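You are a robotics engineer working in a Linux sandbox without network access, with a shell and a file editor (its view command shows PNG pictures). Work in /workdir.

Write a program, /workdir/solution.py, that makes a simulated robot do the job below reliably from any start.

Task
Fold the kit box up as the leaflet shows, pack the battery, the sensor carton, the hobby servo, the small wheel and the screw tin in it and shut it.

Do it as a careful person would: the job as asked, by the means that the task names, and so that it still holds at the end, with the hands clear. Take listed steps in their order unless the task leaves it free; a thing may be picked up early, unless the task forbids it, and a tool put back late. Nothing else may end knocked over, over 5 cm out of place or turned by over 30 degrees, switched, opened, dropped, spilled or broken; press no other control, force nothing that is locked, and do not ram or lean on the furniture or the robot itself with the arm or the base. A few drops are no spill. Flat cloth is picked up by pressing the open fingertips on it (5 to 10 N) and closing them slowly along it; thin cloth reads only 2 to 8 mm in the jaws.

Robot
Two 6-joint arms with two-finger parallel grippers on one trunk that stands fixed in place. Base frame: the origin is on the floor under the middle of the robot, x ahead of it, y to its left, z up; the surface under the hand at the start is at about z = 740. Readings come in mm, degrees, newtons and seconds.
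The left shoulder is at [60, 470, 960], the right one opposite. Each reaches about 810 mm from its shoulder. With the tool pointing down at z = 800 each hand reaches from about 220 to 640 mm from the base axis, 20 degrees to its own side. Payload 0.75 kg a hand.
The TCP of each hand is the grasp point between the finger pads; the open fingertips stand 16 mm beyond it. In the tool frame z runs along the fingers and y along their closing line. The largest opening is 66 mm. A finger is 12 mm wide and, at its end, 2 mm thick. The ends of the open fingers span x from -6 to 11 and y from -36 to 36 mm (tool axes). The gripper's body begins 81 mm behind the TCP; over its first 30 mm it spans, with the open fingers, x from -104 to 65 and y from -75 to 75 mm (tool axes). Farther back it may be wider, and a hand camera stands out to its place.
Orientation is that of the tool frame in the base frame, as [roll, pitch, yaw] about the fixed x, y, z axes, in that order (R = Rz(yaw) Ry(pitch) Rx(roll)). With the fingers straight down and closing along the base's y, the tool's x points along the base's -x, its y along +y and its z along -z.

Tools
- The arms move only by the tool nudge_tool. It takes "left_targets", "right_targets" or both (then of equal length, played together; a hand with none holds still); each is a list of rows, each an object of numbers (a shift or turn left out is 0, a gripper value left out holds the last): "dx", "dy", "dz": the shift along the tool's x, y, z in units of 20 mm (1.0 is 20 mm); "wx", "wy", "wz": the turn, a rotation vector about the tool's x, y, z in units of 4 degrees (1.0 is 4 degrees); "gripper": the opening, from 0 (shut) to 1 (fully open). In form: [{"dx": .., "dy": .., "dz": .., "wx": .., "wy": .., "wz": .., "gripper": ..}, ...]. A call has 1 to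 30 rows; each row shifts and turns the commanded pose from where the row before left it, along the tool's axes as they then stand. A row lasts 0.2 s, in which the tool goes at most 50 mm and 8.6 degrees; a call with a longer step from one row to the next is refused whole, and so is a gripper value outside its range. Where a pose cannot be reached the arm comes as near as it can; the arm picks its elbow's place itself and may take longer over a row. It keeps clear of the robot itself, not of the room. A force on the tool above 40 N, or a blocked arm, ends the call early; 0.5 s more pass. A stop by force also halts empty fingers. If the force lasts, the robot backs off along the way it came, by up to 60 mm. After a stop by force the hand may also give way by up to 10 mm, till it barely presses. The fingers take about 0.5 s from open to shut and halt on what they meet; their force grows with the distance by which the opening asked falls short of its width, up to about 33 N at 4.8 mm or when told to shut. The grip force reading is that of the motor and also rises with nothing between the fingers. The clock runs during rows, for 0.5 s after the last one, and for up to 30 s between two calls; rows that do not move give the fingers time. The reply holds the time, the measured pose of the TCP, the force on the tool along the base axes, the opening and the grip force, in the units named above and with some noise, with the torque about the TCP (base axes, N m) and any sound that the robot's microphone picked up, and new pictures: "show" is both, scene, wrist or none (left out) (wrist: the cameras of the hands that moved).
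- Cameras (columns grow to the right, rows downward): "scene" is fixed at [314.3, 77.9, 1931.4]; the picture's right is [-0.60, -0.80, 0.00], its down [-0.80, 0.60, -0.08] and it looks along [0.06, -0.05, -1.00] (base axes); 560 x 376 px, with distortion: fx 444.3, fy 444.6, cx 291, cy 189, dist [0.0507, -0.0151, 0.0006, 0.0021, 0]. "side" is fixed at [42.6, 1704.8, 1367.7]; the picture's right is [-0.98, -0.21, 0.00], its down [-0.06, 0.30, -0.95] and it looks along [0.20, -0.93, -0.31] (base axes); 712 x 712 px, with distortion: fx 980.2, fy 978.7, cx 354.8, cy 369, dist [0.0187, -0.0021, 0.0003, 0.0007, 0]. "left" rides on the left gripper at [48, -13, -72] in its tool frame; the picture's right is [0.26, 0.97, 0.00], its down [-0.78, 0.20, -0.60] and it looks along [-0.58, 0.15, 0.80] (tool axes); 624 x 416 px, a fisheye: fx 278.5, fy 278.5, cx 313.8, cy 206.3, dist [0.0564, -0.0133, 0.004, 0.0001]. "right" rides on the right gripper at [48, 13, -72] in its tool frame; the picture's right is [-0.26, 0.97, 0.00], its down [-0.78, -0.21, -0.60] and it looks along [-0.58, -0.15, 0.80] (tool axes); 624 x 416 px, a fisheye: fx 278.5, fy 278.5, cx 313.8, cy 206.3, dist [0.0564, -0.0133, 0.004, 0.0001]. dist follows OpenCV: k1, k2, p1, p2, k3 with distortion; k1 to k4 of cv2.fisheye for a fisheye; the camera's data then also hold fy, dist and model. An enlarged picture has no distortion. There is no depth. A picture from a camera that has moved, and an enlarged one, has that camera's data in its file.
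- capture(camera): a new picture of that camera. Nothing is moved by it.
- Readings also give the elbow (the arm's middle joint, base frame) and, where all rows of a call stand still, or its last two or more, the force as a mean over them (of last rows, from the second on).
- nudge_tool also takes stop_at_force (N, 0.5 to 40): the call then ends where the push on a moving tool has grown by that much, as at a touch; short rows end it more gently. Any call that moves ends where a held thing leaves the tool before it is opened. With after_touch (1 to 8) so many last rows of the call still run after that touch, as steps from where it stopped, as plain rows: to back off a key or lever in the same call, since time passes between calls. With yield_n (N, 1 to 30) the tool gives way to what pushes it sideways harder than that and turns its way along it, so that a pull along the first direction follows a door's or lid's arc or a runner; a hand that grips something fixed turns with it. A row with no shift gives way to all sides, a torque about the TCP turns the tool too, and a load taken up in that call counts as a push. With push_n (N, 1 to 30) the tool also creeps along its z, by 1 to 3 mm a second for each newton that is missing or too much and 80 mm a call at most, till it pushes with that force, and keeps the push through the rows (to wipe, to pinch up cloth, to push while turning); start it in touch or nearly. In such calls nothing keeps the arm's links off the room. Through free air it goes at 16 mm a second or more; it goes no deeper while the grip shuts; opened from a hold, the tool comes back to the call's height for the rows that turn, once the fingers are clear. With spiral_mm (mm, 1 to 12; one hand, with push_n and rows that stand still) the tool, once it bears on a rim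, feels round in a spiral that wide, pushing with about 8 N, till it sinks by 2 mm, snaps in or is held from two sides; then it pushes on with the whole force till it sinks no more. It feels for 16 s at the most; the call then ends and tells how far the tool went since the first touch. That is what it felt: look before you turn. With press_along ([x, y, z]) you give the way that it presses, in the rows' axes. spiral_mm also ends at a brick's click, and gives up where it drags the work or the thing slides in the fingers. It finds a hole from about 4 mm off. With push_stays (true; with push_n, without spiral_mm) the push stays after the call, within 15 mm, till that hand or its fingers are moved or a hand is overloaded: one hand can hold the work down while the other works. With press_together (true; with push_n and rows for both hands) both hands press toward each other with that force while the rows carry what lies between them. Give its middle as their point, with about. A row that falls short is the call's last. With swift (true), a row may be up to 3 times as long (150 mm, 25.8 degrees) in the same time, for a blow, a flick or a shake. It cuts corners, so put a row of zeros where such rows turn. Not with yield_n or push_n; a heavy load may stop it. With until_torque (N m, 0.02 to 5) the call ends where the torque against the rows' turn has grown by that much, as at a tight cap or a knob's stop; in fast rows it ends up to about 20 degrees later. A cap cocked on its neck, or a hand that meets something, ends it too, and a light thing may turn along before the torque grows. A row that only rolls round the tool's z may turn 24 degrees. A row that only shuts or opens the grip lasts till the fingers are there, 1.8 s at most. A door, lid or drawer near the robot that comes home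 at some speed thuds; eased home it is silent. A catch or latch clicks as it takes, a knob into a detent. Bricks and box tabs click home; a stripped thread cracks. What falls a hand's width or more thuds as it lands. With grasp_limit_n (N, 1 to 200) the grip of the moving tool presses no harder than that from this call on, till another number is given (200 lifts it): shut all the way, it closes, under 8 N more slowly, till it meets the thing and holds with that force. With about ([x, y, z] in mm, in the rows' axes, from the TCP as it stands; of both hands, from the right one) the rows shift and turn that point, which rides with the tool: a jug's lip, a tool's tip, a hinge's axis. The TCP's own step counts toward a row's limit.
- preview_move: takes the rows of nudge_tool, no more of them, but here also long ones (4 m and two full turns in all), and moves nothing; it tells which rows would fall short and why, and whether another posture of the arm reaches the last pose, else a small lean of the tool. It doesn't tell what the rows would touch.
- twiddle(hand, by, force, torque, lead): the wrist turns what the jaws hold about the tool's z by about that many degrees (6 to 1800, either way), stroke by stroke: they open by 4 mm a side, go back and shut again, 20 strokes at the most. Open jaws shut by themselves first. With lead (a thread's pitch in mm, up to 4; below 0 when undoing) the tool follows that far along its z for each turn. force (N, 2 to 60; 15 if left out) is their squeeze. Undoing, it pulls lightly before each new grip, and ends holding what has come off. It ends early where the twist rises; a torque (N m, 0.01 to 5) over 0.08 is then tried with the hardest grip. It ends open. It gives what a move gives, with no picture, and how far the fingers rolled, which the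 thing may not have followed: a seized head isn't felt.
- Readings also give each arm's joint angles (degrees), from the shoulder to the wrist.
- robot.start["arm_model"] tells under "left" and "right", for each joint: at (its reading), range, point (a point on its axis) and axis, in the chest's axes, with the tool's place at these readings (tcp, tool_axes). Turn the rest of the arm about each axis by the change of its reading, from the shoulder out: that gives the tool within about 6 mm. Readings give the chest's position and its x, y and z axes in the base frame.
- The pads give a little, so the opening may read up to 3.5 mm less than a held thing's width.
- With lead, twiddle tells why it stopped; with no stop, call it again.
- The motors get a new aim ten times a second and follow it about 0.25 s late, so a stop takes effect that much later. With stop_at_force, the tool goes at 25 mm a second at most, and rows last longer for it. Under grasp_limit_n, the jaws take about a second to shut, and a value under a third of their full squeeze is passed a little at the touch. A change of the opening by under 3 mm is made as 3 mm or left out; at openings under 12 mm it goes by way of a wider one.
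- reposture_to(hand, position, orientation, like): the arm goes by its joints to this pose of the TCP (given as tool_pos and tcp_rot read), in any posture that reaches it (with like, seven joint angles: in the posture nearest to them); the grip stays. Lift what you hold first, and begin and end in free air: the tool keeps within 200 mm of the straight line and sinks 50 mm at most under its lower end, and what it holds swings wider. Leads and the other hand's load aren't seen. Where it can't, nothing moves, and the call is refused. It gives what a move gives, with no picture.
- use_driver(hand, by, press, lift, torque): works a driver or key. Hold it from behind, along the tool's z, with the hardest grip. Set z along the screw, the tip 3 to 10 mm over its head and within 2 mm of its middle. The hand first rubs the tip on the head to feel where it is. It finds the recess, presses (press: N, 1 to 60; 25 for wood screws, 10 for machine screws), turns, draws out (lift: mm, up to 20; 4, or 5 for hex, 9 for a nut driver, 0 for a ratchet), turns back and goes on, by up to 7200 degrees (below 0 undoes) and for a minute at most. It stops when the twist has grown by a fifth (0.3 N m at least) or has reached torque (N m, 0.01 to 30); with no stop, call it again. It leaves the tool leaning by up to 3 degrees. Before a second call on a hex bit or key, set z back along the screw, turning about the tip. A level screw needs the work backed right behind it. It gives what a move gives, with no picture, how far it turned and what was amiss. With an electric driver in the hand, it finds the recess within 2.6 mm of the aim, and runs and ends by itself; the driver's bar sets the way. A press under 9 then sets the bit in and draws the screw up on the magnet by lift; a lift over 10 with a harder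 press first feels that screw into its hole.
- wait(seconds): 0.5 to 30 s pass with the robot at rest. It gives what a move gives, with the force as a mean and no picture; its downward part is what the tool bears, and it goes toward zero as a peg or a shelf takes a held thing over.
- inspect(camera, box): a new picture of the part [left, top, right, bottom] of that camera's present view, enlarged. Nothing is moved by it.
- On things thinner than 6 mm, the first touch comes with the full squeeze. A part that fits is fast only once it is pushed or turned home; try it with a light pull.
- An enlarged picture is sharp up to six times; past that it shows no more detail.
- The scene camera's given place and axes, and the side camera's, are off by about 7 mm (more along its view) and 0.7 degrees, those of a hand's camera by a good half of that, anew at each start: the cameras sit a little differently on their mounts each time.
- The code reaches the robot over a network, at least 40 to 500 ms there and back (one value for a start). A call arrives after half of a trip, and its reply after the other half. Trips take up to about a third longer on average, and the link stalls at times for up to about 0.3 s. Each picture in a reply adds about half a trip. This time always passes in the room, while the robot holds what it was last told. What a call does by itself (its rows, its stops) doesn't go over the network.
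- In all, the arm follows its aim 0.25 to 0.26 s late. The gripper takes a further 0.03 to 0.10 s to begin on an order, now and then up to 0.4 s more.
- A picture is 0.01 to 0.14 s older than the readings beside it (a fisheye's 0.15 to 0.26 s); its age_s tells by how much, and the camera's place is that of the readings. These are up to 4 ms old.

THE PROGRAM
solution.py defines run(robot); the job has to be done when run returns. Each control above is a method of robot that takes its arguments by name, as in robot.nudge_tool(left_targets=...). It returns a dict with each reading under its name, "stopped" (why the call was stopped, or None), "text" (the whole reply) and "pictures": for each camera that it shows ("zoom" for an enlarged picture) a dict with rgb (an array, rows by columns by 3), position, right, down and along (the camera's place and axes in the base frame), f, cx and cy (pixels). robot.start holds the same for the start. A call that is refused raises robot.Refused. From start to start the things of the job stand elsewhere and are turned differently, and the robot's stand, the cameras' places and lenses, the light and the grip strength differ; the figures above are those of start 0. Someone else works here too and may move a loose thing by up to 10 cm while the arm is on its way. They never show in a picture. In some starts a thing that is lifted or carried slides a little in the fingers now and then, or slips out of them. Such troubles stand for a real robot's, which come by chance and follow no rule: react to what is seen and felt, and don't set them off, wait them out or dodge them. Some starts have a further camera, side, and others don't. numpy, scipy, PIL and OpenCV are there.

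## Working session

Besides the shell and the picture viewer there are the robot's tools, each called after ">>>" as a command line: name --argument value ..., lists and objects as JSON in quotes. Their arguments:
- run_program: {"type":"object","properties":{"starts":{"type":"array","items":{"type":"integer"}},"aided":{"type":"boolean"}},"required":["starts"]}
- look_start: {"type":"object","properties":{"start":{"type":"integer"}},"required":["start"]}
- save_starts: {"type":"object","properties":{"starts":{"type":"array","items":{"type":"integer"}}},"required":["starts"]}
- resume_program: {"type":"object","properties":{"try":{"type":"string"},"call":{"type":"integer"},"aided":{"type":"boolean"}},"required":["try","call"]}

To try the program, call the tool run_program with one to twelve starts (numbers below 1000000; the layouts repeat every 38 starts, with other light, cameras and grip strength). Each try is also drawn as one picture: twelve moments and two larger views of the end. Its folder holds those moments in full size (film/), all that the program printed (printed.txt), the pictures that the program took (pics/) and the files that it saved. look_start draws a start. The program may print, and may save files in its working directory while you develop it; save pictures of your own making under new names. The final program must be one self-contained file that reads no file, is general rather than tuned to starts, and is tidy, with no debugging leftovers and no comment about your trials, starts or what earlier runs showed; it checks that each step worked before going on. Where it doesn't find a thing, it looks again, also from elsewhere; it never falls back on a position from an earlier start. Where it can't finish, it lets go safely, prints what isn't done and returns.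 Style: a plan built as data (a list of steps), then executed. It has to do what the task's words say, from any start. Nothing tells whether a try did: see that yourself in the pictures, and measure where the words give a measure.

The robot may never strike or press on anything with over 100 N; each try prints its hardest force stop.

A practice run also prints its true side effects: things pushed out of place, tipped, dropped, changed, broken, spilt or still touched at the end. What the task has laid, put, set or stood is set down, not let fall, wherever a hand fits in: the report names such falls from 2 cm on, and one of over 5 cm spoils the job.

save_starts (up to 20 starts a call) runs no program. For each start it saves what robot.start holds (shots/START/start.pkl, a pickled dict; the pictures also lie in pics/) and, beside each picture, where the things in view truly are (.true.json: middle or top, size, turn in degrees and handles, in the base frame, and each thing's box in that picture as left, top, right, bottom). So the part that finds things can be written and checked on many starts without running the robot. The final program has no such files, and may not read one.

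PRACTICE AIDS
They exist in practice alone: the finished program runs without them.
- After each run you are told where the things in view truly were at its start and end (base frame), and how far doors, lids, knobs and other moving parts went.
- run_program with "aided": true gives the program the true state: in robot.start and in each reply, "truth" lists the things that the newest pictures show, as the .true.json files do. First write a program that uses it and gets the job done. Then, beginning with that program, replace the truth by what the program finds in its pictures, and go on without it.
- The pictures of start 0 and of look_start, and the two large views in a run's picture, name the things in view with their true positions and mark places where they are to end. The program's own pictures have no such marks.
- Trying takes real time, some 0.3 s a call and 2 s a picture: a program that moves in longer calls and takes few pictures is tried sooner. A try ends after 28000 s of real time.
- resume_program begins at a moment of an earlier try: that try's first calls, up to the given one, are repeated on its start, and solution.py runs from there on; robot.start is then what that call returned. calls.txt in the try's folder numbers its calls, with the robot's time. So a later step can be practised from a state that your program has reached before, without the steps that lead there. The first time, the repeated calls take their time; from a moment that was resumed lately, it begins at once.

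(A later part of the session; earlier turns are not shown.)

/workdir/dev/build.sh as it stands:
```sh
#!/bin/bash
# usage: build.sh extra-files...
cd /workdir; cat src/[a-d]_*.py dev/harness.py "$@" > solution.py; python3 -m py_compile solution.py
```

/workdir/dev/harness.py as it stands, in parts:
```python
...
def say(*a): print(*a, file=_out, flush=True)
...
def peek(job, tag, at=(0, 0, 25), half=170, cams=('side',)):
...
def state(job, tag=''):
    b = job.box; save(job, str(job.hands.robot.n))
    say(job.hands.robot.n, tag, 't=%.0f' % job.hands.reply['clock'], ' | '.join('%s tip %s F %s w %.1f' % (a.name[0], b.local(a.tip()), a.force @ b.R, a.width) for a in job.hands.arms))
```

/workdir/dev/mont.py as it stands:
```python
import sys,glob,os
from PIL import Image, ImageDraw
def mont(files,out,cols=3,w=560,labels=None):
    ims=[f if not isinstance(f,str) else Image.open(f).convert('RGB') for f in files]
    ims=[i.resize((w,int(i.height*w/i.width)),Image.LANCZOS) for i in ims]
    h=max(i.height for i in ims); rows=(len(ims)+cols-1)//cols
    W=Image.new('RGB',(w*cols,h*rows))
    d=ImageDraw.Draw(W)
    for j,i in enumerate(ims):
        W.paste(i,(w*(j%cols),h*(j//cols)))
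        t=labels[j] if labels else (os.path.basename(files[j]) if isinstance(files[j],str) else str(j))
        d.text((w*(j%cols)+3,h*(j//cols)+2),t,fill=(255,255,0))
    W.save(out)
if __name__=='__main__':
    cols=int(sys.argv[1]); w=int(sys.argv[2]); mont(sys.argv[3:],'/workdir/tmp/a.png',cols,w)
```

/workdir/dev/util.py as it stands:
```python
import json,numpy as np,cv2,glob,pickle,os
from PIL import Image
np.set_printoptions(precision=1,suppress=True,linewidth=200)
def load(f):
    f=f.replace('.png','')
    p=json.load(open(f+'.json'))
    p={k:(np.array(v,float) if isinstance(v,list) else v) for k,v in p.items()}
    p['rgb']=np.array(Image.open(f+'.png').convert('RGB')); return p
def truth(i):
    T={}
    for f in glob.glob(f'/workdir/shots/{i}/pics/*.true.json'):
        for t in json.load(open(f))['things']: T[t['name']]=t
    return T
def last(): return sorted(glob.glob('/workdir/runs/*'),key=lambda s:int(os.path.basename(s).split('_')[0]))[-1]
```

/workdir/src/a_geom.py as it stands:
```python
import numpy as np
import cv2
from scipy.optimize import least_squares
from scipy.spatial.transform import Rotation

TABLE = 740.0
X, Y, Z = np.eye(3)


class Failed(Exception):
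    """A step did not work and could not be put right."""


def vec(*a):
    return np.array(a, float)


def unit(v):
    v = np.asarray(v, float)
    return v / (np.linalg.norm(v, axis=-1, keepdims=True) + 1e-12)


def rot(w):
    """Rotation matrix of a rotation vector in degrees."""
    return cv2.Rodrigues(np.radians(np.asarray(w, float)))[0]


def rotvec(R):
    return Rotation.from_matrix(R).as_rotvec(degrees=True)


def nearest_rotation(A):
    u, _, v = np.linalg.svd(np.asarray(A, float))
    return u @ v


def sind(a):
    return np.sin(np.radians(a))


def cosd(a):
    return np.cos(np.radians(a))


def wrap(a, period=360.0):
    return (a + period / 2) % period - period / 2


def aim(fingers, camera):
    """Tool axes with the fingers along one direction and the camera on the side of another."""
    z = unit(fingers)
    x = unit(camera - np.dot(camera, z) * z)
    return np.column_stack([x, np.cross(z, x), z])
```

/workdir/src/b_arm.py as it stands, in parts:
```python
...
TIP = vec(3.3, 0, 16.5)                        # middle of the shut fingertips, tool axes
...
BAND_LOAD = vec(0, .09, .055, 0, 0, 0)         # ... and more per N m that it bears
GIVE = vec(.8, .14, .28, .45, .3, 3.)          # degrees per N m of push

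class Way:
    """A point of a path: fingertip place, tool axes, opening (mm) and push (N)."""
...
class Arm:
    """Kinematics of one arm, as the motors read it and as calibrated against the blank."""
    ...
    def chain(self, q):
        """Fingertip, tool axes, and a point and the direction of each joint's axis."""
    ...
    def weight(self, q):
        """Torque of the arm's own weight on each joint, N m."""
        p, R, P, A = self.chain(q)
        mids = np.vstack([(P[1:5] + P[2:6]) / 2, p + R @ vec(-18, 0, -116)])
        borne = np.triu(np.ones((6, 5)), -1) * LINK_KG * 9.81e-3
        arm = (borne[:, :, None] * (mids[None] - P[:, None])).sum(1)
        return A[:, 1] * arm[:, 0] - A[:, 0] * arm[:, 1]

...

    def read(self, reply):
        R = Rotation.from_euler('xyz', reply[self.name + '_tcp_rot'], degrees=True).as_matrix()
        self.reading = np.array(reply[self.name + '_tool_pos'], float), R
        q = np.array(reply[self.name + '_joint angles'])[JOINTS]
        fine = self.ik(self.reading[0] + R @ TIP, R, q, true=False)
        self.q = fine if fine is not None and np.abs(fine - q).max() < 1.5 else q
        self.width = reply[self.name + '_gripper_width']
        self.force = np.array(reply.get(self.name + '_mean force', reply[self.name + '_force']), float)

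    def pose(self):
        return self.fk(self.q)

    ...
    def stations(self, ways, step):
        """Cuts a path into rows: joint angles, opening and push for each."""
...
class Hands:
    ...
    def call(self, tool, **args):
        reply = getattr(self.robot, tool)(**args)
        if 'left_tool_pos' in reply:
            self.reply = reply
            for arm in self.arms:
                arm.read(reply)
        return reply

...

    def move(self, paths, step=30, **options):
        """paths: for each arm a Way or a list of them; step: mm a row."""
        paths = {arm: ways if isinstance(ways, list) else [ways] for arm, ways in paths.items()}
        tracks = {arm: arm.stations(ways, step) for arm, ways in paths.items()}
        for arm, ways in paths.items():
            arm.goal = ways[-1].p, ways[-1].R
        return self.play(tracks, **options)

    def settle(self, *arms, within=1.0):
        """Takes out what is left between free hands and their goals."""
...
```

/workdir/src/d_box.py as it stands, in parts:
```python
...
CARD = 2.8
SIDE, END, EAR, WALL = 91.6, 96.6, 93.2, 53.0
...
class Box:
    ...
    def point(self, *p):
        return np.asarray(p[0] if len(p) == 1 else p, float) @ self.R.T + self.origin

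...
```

View /workdir/tmp/a.png

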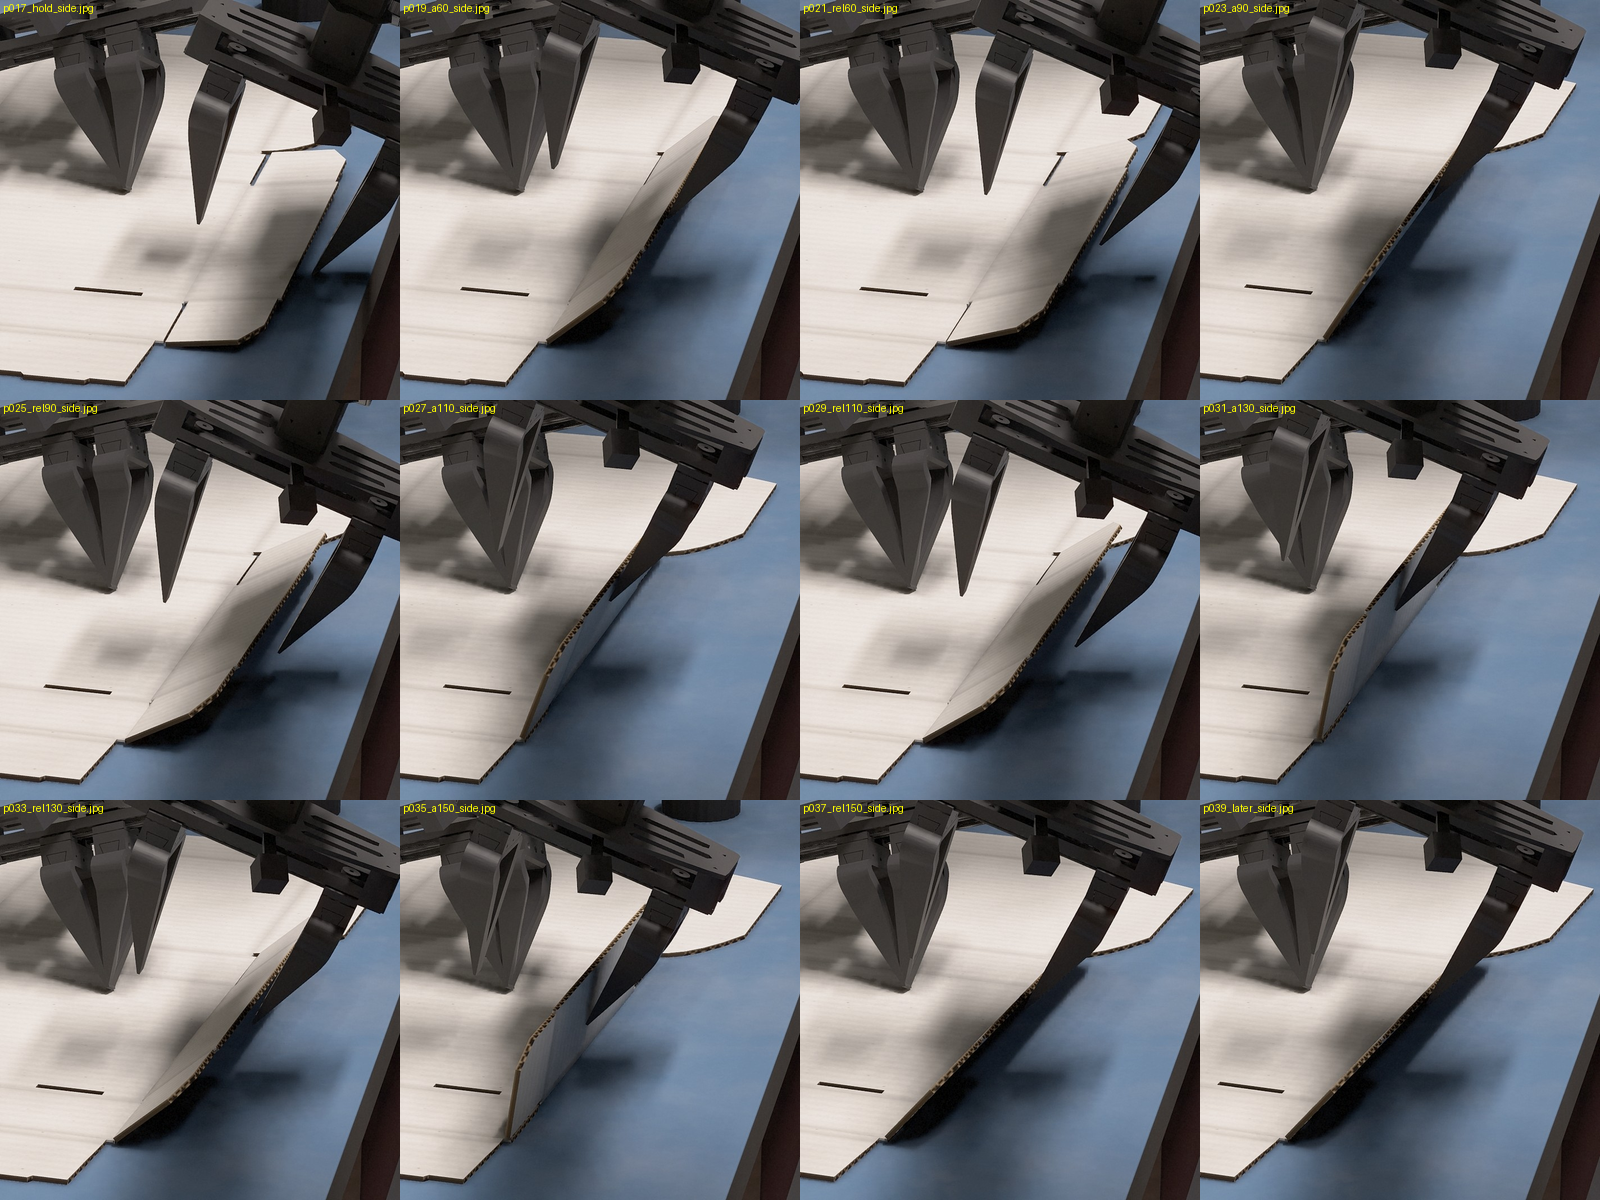

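```bash
cd /workdir
cat > tmp/an1.py <<'E'
import sys; sys.path.insert(0,'/workdir/dev')
from util import *
exec(open('/workdir/src/a_geom.py').read()+open('/workdir/src/b_arm.py').read())
import json
st=pickle.load(open('/workdir/shots/0/start.pkl','rb'))
m=st['arm_model']['left']
for k in m: print(k, np.array(m[k]).tolist())
rows=[]
for run in ['010_start0','011_start0','013_start0']:
    log={d['n']:d for d in map(json.loads,open(f'/workdir/runs/{run}/log.jsonl'))}
    for f in glob.glob(f'/workdir/runs/{run}/ck_*.pkl'):
        n,_,d=pickle.load(open(f,'rb'))
        for name,a in d['hands'][1].items():
            arm=Arm.__new__(Arm); arm.__dict__.update(a)
            tip,R,P,A=arm.chain(arm.q); tcp=tip-R@TIP
            tq=np.cross(A,tcp-P)@np.array(log[n][name+'_force'])/1000+A@np.array(log[n][name+'_ft_torque'])
            rows.append((arm.q-arm.aimed,tq,arm.weight(arm.q)))
for tag,name,q,aimed,F,T,(tip,R,P,A),w,_ in pickle.load(open('/workdir/runs/008_start0/data.pkl','rb')):
    tcp=tip-R@TIP
    rows.append((q-aimed,np.cross(A,tcp-P)@F/1000+A@T,w))
e,t,w=[np.array(x) for x in zip(*rows)]
np.set_printoptions(precision=3)
for j in range(6):
    A=np.c_[t[:,j],w[:,j],np.ones(len(t))]; c=np.linalg.lstsq(A,e[:,j],rcond=None)[0]
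    print(j,c,'res',np.std(A@c-e[:,j]).round(3),'range',t[:,j].min().round(2),t[:,j].max().round(2))
for i in range(38):
    T=truth(i); b=T['kit box']
    print(i,'box',b['centre'][:2],b['yaw'],' '.join('%s(%d,%d)'%(k[-5:],*T[k]['centre'][:2]) for k in ['battery','sensor carton','hobby servo','small wheel','screw tin'] if k in T))
E
python3 tmp/an1.py
```

```text
at [41.08, 9.07, 0.0, 82.03, 0.09, 89.82, 40.92]
range [[-175.0, 175.0], [-104.0, 70.0], [0.0, 0.0], [2.0, 178.0], [-175.0, 175.0], [-105.0, 126.0], [-175.0, 175.0]]
point [[60.0, 470.0, -48.0], [60.0, 470.0, 0.0], [60.0, 470.0, 0.0], [140.0, 400.3, 286.9], [290.7, 268.9, 283.0], [366.1, 203.2, 281.0], [364.7, 204.1, 176.3]]
axis [[0.0, 0.0, -1.0], [0.6572, 0.7538, 0.0], [0.0, 0.0, 0.0], [0.6572, 0.7538, 0.0], [-0.7536, 0.657, 0.0194], [0.6571, 0.7538, -0.0016], [0.0133, -0.0095, 0.9999]]
slides [False, False, False, False, False, False, False]
tcp [363.5, 205.1, 81.3]
tool_axes [[-0.9999, 0.0019, 0.0125], [0.002, 1.0, 0.0095], [-0.0125, 0.0095, -0.9999]]
0 [0.822 0.    0.052] res 0.207 range -2.12 2.48
1 [ 0.223 -0.006  1.015] res 0.461 range -9.43 3.02
2 [ 0.192  0.488 -1.12 ] res 0.3 range -5.13 3.79
3 [ 0.684  0.215 -0.029] res 0.222 range -0.29 1.32
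4 [ 0.288  2.982 -0.055] res 0.31 range -0.87 3.05
5 [ 2.784  2.811 -0.037] res 0.269 range -0.13 0.06
0 box [410.0, 48.0] 179.0 ttery(540,304) arton(483,406) servo(301,436) wheel(341,-412) w tin(435,-381)
1 box [373.0, 34.0] 168.0 ttery(309,475) arton(578,318) servo(338,389) wheel(364,-425) w tin(546,-292)
2 box [428.0, 11.0] -176.0 ttery(359,315) arton(464,290) servo(284,198) wheel(283,-407) w tin(374,-395)
3 box [486.0, 12.0] -167.0 ttery(362,390) arton(636,255) servo(553,316) wheel(549,-454) w tin(426,-387)
4 box [440.0, 23.0] -165.0 ttery(398,322) arton(635,277) servo(522,360) wheel(311,-393) w tin(403,-504)
5 box [346.0, 77.0] 158.0 ttery(372,367) arton(466,323) servo(284,376) wheel(291,-413) w tin(449,-484)
6 box [407.0, 153.0] -166.0 ttery(252,477) arton(481,454) servo(307,605) wheel(272,-225) w tin(451,-281)
7 box [349.0, 122.0] 161.0 ttery(258,368) arton(585,357) servo(459,443) wheel(549,-320) w tin(580,-233)
8 box [391.0, 44.0] 177.0 ttery(597,263) arton(495,368) servo(348,368) wheel(443,-421) w tin(580,-333)
9 box [416.0, 80.0] -166.0 ttery(313,374) arton(431,493) servo(337,461) wheel(352,-392) w tin(471,-357)
10 box [367.0, 125.0] -168.0 ttery(425,408) arton(520,355) servo(290,399) wheel(289,-426) w tin(299,-337)
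11 box [385.0, 176.0] 178.0 ttery(512,483) arton(362,506) servo(224,496) wheel(270,-242) w tin(439,-257)
12 box [378.0, 51.0] 166.0 ttery(474,414) arton(383,353) servo(237,262) wheel(294,-408) w tin(537,-496)
13 box [359.0, 54.0] 164.0 ttery(633,260) arton(437,447) servo(515,286) wheel(241,-423) w tin(366,-459)
14 box [380.0, -32.0] -175.0 ttery(428,256) arton(538,208) servo(287,377) wheel(315,-499) w tin(432,-519)
15 box [362.0, 133.0] 177.0 ttery(450,559) arton(306,393) servo(510,344) wheel(255,-309) w tin(597,-202)
16 box [474.0, -54.0] 4.0 ttery(458,367) arton(593,356) servo(351,405) wheel(423,-364) w tin(615,-302)
17 box [425.0, 171.0] 173.0 ttery(368,614) arton(344,503) servo(578,409) wheel(288,-301) w tin(559,-276)
18 box [379.0, 17.0] 164.0 ttery(686,201) arton(447,329) servo(354,357) wheel(413,-456) w tin(250,-398)
19 box [434.0, 55.0] -167.0 ttery(542,333) arton(643,337) servo(395,401) wheel(485,-440) w tin(588,-351)
20 box [426.0, 135.0] 150.0 ttery(297,400) arton(550,409) servo(448,400) wheel(291,-328) w tin(432,-332)
21 box [330.0, 4.0] -176.0 ttery(435,346) arton(283,450) servo(291,320) wheel(457,-415) w tin(259,-491)
22 box [429.0, 70.0] 171.0 ttery(365,445) arton(641,297) servo(608,443) wheel(433,-469) w tin(604,-312)
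23 box [388.0, -22.0] 158.0 ttery(496,399) arton(345,375) servo(249,221) wheel(376,-478) w tin(252,-434)
24 box [407.0, 127.0] -176.0 ttery(467,461) arton(660,325) servo(316,459) wheel(365,-388) w tin(567,-302)
25 box [354.0, 150.0] -178.0 ttery(370,424) arton(422,522) servo(481,387) wheel(281,-290) w tin(373,-337)
26 box [471.0, 142.0] 168.0 ttery(345,443) arton(468,542) servo(558,435) wheel(562,-297) w tin(324,-390)
27 box [493.0, 69.0] 161.0 ttery(441,408) arton(642,329) servo(390,314) wheel(506,-363) w tin(607,-431)
28 box [410.0, 100.0] 157.0 ttery(602,284) arton(393,406) servo(479,385) wheel(298,-429) w tin(436,-412)
29 box [427.0, 59.0] -175.0 ttery(477,355) arton(601,319) servo(730,236) wheel(432,-441) w tin(313,-299)
30 box [467.0, 163.0] 173.0 ttery(387,580) arton(495,482) servo(317,533) wheel(354,-270) w tin(532,-266)
31 box [329.0, 48.0] 166.0 ttery(341,312) arton(496,259) servo(264,382) wheel(449,-327) w tin(443,-408)
32 box [373.0, 77.0] 150.0 ttery(381,442) arton(504,413) servo(245,517) wheel(346,-332) w tin(429,-372)
33 box [370.0, -22.0] 177.0 ttery(520,248) arton(500,388) servo(299,259) wheel(472,-421) w tin(626,-257)
34 box [427.0, 87.0] 174.0 ttery(496,342) arton(500,442) servo(330,379) wheel(472,-437) w tin(645,-208)
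35 box [489.0, 211.0] 160.0 ttery(596,436) arton(555,569) servo(428,490) wheel(410,-302) w tin(297,-195)
36 box [427.0, -110.0] 27.0 ttery(519,293) arton(442,448) servo(244,313) wheel(431,-508) w tin(364,-365)
37 box [394.0, -15.0] 145.0 ttery(263,417) arton(386,287) servo(245,219) wheel(344,-450) w tin(489,-290)
```

```bash
cd /workdir; python3 - <<'E'
s=open('src/b_arm.py').read()
s=s.replace("GIVE = vec(.8, .14, .28, .45, .3, 3.)  ","GIVE = vec(.82, .17, .25, .65, .3, 3.) ")
s=s.replace('''    def read(self, reply):''','''    def give(self):
        """How far the fingertips yield to a force: a matrix in mm per N."""
        tip, _, P, A = self.chain(self.q)
        J = np.cross(A, tip - P)
        return J.T @ (np.radians(GIVE)[:, None] * J) / 1000

    def read(self, reply):''')
s=s.replace('''    def move(self, paths, step=30, **options):
        """paths: for each arm a Way or a list of them; step: mm a row."""
        paths = {arm: ways if isinstance(ways, list) else [ways] for arm, ways in paths.items()}
        tracks = {arm: arm.stations(ways, step) for arm, ways in paths.items()}
''','''    def move(self, paths, step=30, brace=None, **options):
        """paths: for each arm a Way or a list of them; step: mm a row; brace: a hand that pushes against them."""
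        paths = {arm: ways if isinstance(ways, list) else [ways] for arm, ways in paths.items()}
        tracks = {arm: arm.stations(ways, step) for arm, ways in paths.items()}
        if brace:
            track, = tracks.values()
            tracks[brace] = [(brace.q, brace.grip, vec(*-.6 * push[:2], brace.push[2])) for _, _, push in track]
''')
open('src/b_arm.py','w').write(s)
E
cat > dev/fold1.py <<'E'
def lowest(R):
    """How far a fingertip's lowest corner lies under the middle of its inner edge, for either finger."""
    return 4.85 * abs(R[2, 0])
class Crease:
    """A crease on the table seen across: u points out of it, v along it."""
    def __init__(s, box, at, out, width, length, camera, pitch):
        s.c, s.u = box.point(*at, 0), box.R @ vec(*out, 0); s.L, s.length = width, length
        s.v = np.cross(s.u, Z); cam = box.R @ vec(*camera, 0)
        s.R0 = aim(-Z * cosd(pitch) - cam * sind(pitch), cam)
    def R(s, tilt): return rot(s.v * tilt) @ s.R0
    def across(s, tilt): return s.u * cosd(tilt) + Z * sind(tilt)
    def way(s, u, z, tilt, half, **k):
        R = s.R(tilt)
        return Way(s.c + s.u * u + Z * z - s.across(tilt) * half - R[:, 2] * 4.85 * abs(s.R0[2, 0] / s.R0[2, 2]), R, **k)
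    def finger(s, arm, sign=1):
        p, R = arm.pose(); p = p + R[:, 1] * np.sign(R[:, 1] @ s.u) * sign * arm.width / 2 + R[:, 2] * 4.85 * abs(s.R0[2, 0] / s.R0[2, 2]) - s.c
        return vec(p @ s.u, p[2], p @ s.v)
def torque(length, angle, most=0):
    return 2.4e-2 * length * (angle - .58 * max(0, max(angle, most) - 20) + 6)
def pinch(job, arm, cr, tilt, overlap, tag):
    H = job.hands; d = min(14, 66 - cr.L - 3.5); w = cr.L + d + 3.5
    def inner(z, a, w, **k): return cr.way(-d, z + 2.5 * sind(max(a, 0)), a, -w / 2, **k)
    down = vec(0, 0, -8)
    H.move({arm: inner(12 + overlap, -2, w, grip=w)}, step=20)
    if not overlap: H.settle(arm)
    w1 = cr.L + d
    H.move({arm: [inner(6, -2, w, step=5), inner(CARD, -2, w, push=down, dwell=1), inner(CARD, -2, w1, grip=w1 - 12, push=down, dwell=3),
                  inner(CARD, tilt, w1 - tilt ** 2 / 400 - overlap * tilt / 150, push=down, step=8)]}, step=3, grasp_limit_n=8)
    state(job, tag); say('   grip', H.reply[arm.name + '_gripper_force'], cr.finger(arm), cr.finger(arm, -1))
    H.move({arm: [inner(CARD, tilt, w, grip=w, push=down / 2, dwell=1), inner(12 + overlap, tilt / 2, w, step=10)]}, step=4)
def hold(job, arm, p, R, force=20):
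    job.hands.move({arm: [Way(p + Z * 70, R, 0), Way(p + Z * (CARD + 6), R), Way(p + Z * (CARD + 1.5), R, push=(0, 0, -force), step=3)]}, step=25)
def bend(job, arm, brace, cr, rest, stops, tag, look):
    H = job.hands; h = min(12, cr.L * sind(rest) - 3); g = 1.0
    def at(t, g=0, **k):
        if t <= 90: u, z, r = cr.L * cosd(t) + 1.4 * sind(t), 1.4 + cr.L * sind(t) - 1.4 * cosd(t) - h, cr.L
        else: r = cr.L - h; u, z = r * cosd(t) + 1.4 * sind(t), 1.4 + r * sind(t) - 1.4 * cosd(t)
        F = g * torque(cr.length, t) / r
        ax = 2 * (g > 0) if t < 90 else F * min(.5, (t - 90) / 90)
        return cr.way(u, z, 0, 33, push=cr.across(t + 90) * F - cr.across(t) * ax, **k)
    z0 = cr.L * sind(rest) - h
    H.move({arm: [cr.way(cr.L + 6, z0 + 25, 0, 33, grip=66), cr.way(cr.L + 6, z0, 0, 33, step=10), at(rest, step=4)]}, step=20)
    t0 = rest
    for t1 in stops:
        H.move({arm: [at(t, g) for t in np.linspace(t0, t1, int((t1 - t0) / 7) + 2)[1:]]}, step=8, brace=brace)
        tang = cr.across(t1 + 90); lag = (arm.goal[0] - arm.tip()) @ tang; F = arm.push @ tang
        g *= np.clip(1 + lag / (tang @ arm.give() @ tang) / F, .7, 1.4)
        state(job, tag + str(t1)); say('    finger', cr.finger(arm), 'lag %.1f F %.1f g %.2f' % (lag, F, g)); t0 = t1
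        if look: look(tag + str(t1))
    back = [at(t, g * (t - t1 + 75) / 75 * .8) for t in np.arange(t1 - 8, t1 - 76, -8)]
    H.move({arm: back + [cr.way(22, cr.L - h + 2, 0, 33), cr.way(30, 75, 0, 33, step=15)]}, step=8, brace=brace)
E
cat > dev/e10.py <<'E'
def run(robot):
    job = load(robot, '008_start0/ck_cal.pkl', Job)
    H, box = job.hands, job.box; L, Rr = H.arms; B = box.R; P = box.point
    H.move({Rr: Way(P(0, 200, 120), B @ aim(vec(0, -.5, -1), -Y), 0), L: Way(P(60, -60, 90), B @ aim(-Z, -Y))})
    for s in (1, -1):
        def look(tag): peek(job, tag, (s * 80, 0, 30), 120)
        cr = Crease(box, (s * SIDE, -50), (s, 0), 51.7, 186, (0, -1), 15)
        if s < 0: H.move({L: cr.way(50, 90, 0, 33)})
        pinch(job, L, cr, 12, 0, 'p1'); look('p1')
        pinch(job, L, cr, 35, 5, 'p2'); H.move({L: cr.way(58, 45, 0, 33, grip=66)}); look('p2')
        hold(job, Rr, P(0, 60, 0), B @ aim(vec(-.3, -.5, -1), -Y)); state(job, 'held')
        bend(job, L, Rr, cr, 20, (60, 100, 140, 165), 'b', look); look('rel')
        H.move({Rr: [Way(P(0, 60, 12), Rr.goal[1], step=5), Way(P(0, 80, 80), Rr.goal[1]), Way(P(0, 200, 120), B @ aim(vec(0, -.5, -1), -Y))]}); state(job, 'free')
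    H.call('wait', seconds=10); peek(job, 'end')
E
dev/build.sh dev/job0.py dev/fold1.py dev/e10.py
cat > dev/show.sh <<'E'
#!/bin/bash
# show.sh [cols] [width] : last run's log and pictures
cd /workdir; d=$(ls -d runs/* | sort | tail -1); echo $d; cut -c1-${3:-170} $d/out.txt; cat $d/printed.txt | tail -15; python3 dev/mont.py ${1:-4} ${2:-400} $(ls $d/p[0-9]*.jpg | head -24)
E
chmod +x dev/show.sh
```

```text
(no output)
```

>>> resume_program --try "008_start0" --call 8 --aided true

```text
start 0: the program ran to its end; ended at 111 s after 52 calls; force stops 0; side effects: none; picture: runs/014_start0/film.png
truly, at the start (base frame, mm): kit box middle [410.0, 48.0, 741.0], turned 179.0 degrees; battery middle [540.0, 304.0, 749.0], turned 128.0 degrees; kit box inside top [410.0, 46.0, 743.0], turned 179.0 degrees; sensor carton middle [483.0, 406.0, 750.0], turned -41.0 degrees; hobby servo middle [301.0, 436.0, 750.0], turned 20.0 degrees; small wheel middle [341.0, -412.0, 750.0], turned 125.0 degrees; screw tin middle [435.0, -381.0, 750.0], turned 57.0 degrees; kit box right back ear middle [289.0, -72.0, 741.0], turned to 0.0 degrees (shut 90.0, open 0.0); kit box back wall middle [407.0, -76.0, 741.0], turned to -0.0 degrees (shut 90.0, open 0.0); kit box right lid wing middle [296.0, -194.0, 741.0], turned to 0.0 degrees (shut 90.0, open 0.0); kit box lid middle [404.0, -194.0, 741.0], turned to 0.0 degrees (shut 90.0, open 0.0); kit box right side middle [292.0, 51.0, 741.0], turned to 0.0 degrees (shut 90.0, open 0.0); kit box wall top middle [414.0, 201.0, 741.0], turned to -0.0 degrees (shut 90.0, open 0.0); kit box front wall middle [413.0, 171.0, 741.0], turned to -0.0 degrees (shut 90.0, open 0.0); kit box inner wall middle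 [415.0, 230.0, 741.0], turned to -0.0 degrees (shut 90.0, open 0.0); kit box right front ear middle [295.0, 173.0, 741.0], turned to -0.0 degrees (shut 90.0, open 0.0)
truly, at the end (base frame, mm): kit box middle [402.0, 45.0, 741.0], turned -180.0 degrees; battery middle [540.0, 304.0, 749.0], turned 128.0 degrees; kit box inside top [402.0, 43.0, 743.0], turned -180.0 degrees; sensor carton middle [483.0, 406.0, 750.0], turned -41.0 degrees; hobby servo middle [301.0, 436.0, 750.0], turned 20.0 degrees; small wheel middle [341.0, -412.0, 750.0], turned 125.0 degrees; screw tin middle [435.0, -381.0, 750.0], turned 57.0 degrees; kit box left side middle [520.0, 45.0, 742.0], turned to 0.9 degrees (shut 90.0, open 0.0); kit box left front ear middle [519.0, 168.0, 742.0], turned to 0.3 degrees (shut 90.0, open 0.0); kit box lid middle [403.0, -196.0, 741.0], turned to -0.0 degrees (shut 90.0, open 0.0); kit box back wall middle [402.0, -78.0, 741.0], turned to -0.0 degrees (shut 90.0, open 0.0); kit box front wall middle [401.0, 168.0, 742.0], turned to 0.1 degrees (shut 90.0, open 0.0); kit box right back ear middle [302.0, -78.0, 766.0], turned to -2.5 degrees (shut 90.0, open 0.0); kit box left lid wing middle [511.0, -199.0, 742.0], turned to 0.0 degrees (shut 90.0, open 0.0); kit box wall top middle [401.0, 198.0, 742.0], turned to -0.0 degrees (shut 90.0, open 0.0); kit box right lid wing middle [295.0, -200.0, 742.0], turned to 0.0 degrees (shut 90.0, open 0.0)
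truly, parts that move: kit box right back ear turns from 90 (shut) to 0 (open) degrees: 0 at the start, -11.3 to 0 on the way, -2.5 at the end; kit box back wall turns from 90 (shut) to 0 (open) degrees: -0 at the start, -0 to 0.3 on the way, -0 at the end; kit box right lid wing turns from 90 (shut) to 0 (open) degrees: 0 at the start, 0 to 0 on the way, 0 at the end; kit box lid turns from 90 (shut) to 0 (open) degrees: 0 at the start, -0.3 to 0 on the way, -0 at the end; kit box right side turns from 90 (shut) to 0 (open) degrees: 0 at the start, 0 to 141 on the way, 72.4 at the end; kit box wall top turns from 90 (shut) to 0 (open) degrees: -0 at the start, -0 to -0 on the way, -0 at the end; kit box front wall turns from 90 (shut) to 0 (open) degrees: -0 at the start, -0 to 0.4 on the way, 0.1 at the end; kit box inner wall turns from 90 (shut) to 0 (open) degrees: -0 at the start, -0 to -0 on the way, -0 at the end
```

```bash
cd /workdir; dev/show.sh 5 320
```

```text
runs/014_start0
14 p1 t=33 l tip [111.7 -51.6  11. ] F [ 2.9 -5.3 13.9] w 60.8 | r tip [  0.1 200.7 119.9] F [-2.1 -1.  -0.7] w 0.0
   grip 6.8 [50.1 16.1  1.4] [-9.4  3.5  1.1]
16 p1 side  box [411.0, 47.0, 741.0] 179.0
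18 p2 t=40 l tip [105.2 -51.   20.3] F [ 3.  -2.9  7.7] w 52.1 | r tip [ -0.1 200.9 120.7] F [-0.5 -1.3 -0.9] w 0.0
   grip 0.0 [35.5 34.4  0.6] [-6.9  4.1  0.8]
21 p2 side Rside=16 box [416.0, 44.0, 742.0] 179.0
22 held t=46 l tip [116.9 -50.1  46.6] F [-1.7  1.1 -1.2] w 65.9 | r tip [ 1.5 59.1  4.3] F [ 6.6  9.5 29.4] w 0.0
24 b60 t=50 l tip [ 91.8 -52.6  30. ] F [ 7.9 -2.7 -1.8] w 65.9 | r tip [ 0.7 58.1  4.4] F [ 4.2 10.1 28. ] w 0.0
    finger [33.1 29.2  2.7] lag 7.7 F 3.7 g 1.40
25 b60 side Rside=37 box [419.0, 47.0, 741.0] 178.0
26 b100 t=52 l tip [ 44.8 -52.5  45.9] F [ 6.4 -0.3  2.8] w 65.9 | r tip [-0.  57.   4.4] F [-0.5  6.1 27.4] w 0.0
    finger [-13.9  44.4   1.6] lag -7.5 F 9.4 g 0.98
27 b100 side Rside=94 box [420.0, 48.0, 741.0] 178.0
28 b140 t=54 l tip [ 36.7 -50.   23.6] F [ 6.4 -3.9  8.5] w 65.9 | r tip [-0.4 57.   4.2] F [ 5.8  9.6 31.2] w 0.0
    finger [-22.   23.   -0.3] lag 0.6 F 8.4 g 1.04
29 b140 side Rside=117 box [421.0, 48.0, 741.0] 178.0
30 b165 t=56 l tip [ 30.4 -49.2  16. ] F [  9.3 -10.1  27.2] w 65.9 | r tip [-1.  57.2  4.1] F [ 8.7 11.3 29.6] w 0.0
    finger [-28.2  15.4  -0.7] lag 4.2 F 10.2 g 1.46
31 b165 side Rback_ear=-11 Rfront_ear=-11 Rside=141 box [421.0, 48.0, 741.0] 178.0
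33 rel side Rback_ear=-2 Rfront_ear=-3 Rside=73 box [423.0, 49.0, 741.0] 177.0
34 free t=63 l tip [ 88.6 -50.8  76.2] F [-1.8  1.8 -1.7] w 65.9 | r tip [ -0.7 200.2 118.9] F [-2.8 -1.9 -0.5] w 0.0
38 p1 t=71 l tip [-109.6  -54.3    8.9] F [-4.4  2.4  1.2] w 52.1 | r tip [  0.4 200.8 120. ] F [-1.3 -0.7 -0.9] w 0.0
   grip 0.1 [43.8 12.8 -4.1] [-7.3  2.6 -3.7]
40 p1 side Rback_ear=-2 box [410.0, 45.0, 741.0] 179.0
42 p2 t=78 l tip [-100.9  -53.3   19.6] F [-2.2  2.2 -0.1] w 51.0 | r tip [  0.8 201.1 120.5] F [-1.9 -1.5  0.4] w 0.0
   grip 0.0 [31.1 32.8 -3.2] [-11.1   4.2  -2.8]
45 p2 side Lside=1 Rback_ear=-2 box [401.0, 44.0, 741.0] -180.0
46 held t=84 l tip [-116.7  -50.2   47.6] F [ 4.6 -2.3  0. ] w 65.9 | r tip [ 0.9 59.5  4.1] F [ 7.4 10.5 31.7] w 0.0
48 b60 t=88 l tip [-76.7 -41.2  32.1] F [-4.8  2.5 -1.8] w 65.9 | r tip [-0.2 58.4  4.3] F [ 7.9  8.9 28.1] w 0.0
    finger [18.1 30.4  9.7] lag -6.4 F 3.7 g 0.70
49 b60 side Lside=1 Rback_ear=-2 Rside=72 box [403.0, 47.0, 741.0] -180.0
50 b100 t=90 l tip [-41.1 -42.6  39.1] F [-3.8  3.  -1.5] w 65.9 | r tip [-0.4 58.1  4.4] F [ 7.1  5.9 28.4] w 0.0
    finger [-17.6  37.3   8.3] lag -12.3 F 4.7 g 0.49
51 b100 side Lside=1 Rback_ear=-2 Rside=72 box [404.0, 47.0, 741.0] -180.0
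52 b140 t=92 l tip [-23.6 -50.8  25.3] F [-3.1  3.2 -1.2] w 65.9 | r tip [-0.6 58.   4.3] F [ 6.7  8.3 30. ] w 0.0
    finger [-35.1  23.6  -0.2] lag -6.6 F 4.2 g 0.34
53 b140 side Lside=1 Rback_ear=-2 Rside=72 box [404.0, 48.0, 741.0] -180.0
54 b165 t=94 l tip [-19.8 -54.    9.8] F [-0.6  0.9  1.5] w 65.9 | r tip [-0.7 57.8  4.3] F [ 5.7  9.2 30.3] w 0.0
    finger [-38.8   8.3  -3.6] lag -4.5 F 3.4 g 0.24
55 b165 side Lside=1 Rback_ear=-2 Rside=72 box [404.0, 48.0, 741.0] -180.0
57 rel side Lside=1 Rback_ear=-2 Rside=72 box [404.0, 48.0, 741.0] -180.0
58 free t=101 l tip [-88.1 -49.7  77.8] F [-1.1  1.1 -2. ] w 65.9 | r tip [ -0.6 200.8 118.2] F [-2.9 -2.3 -1.1] w 0.0
60 end side Lside=1 Rback_ear=-2 box [402.0, 45.0, 741.0] -180.0
```

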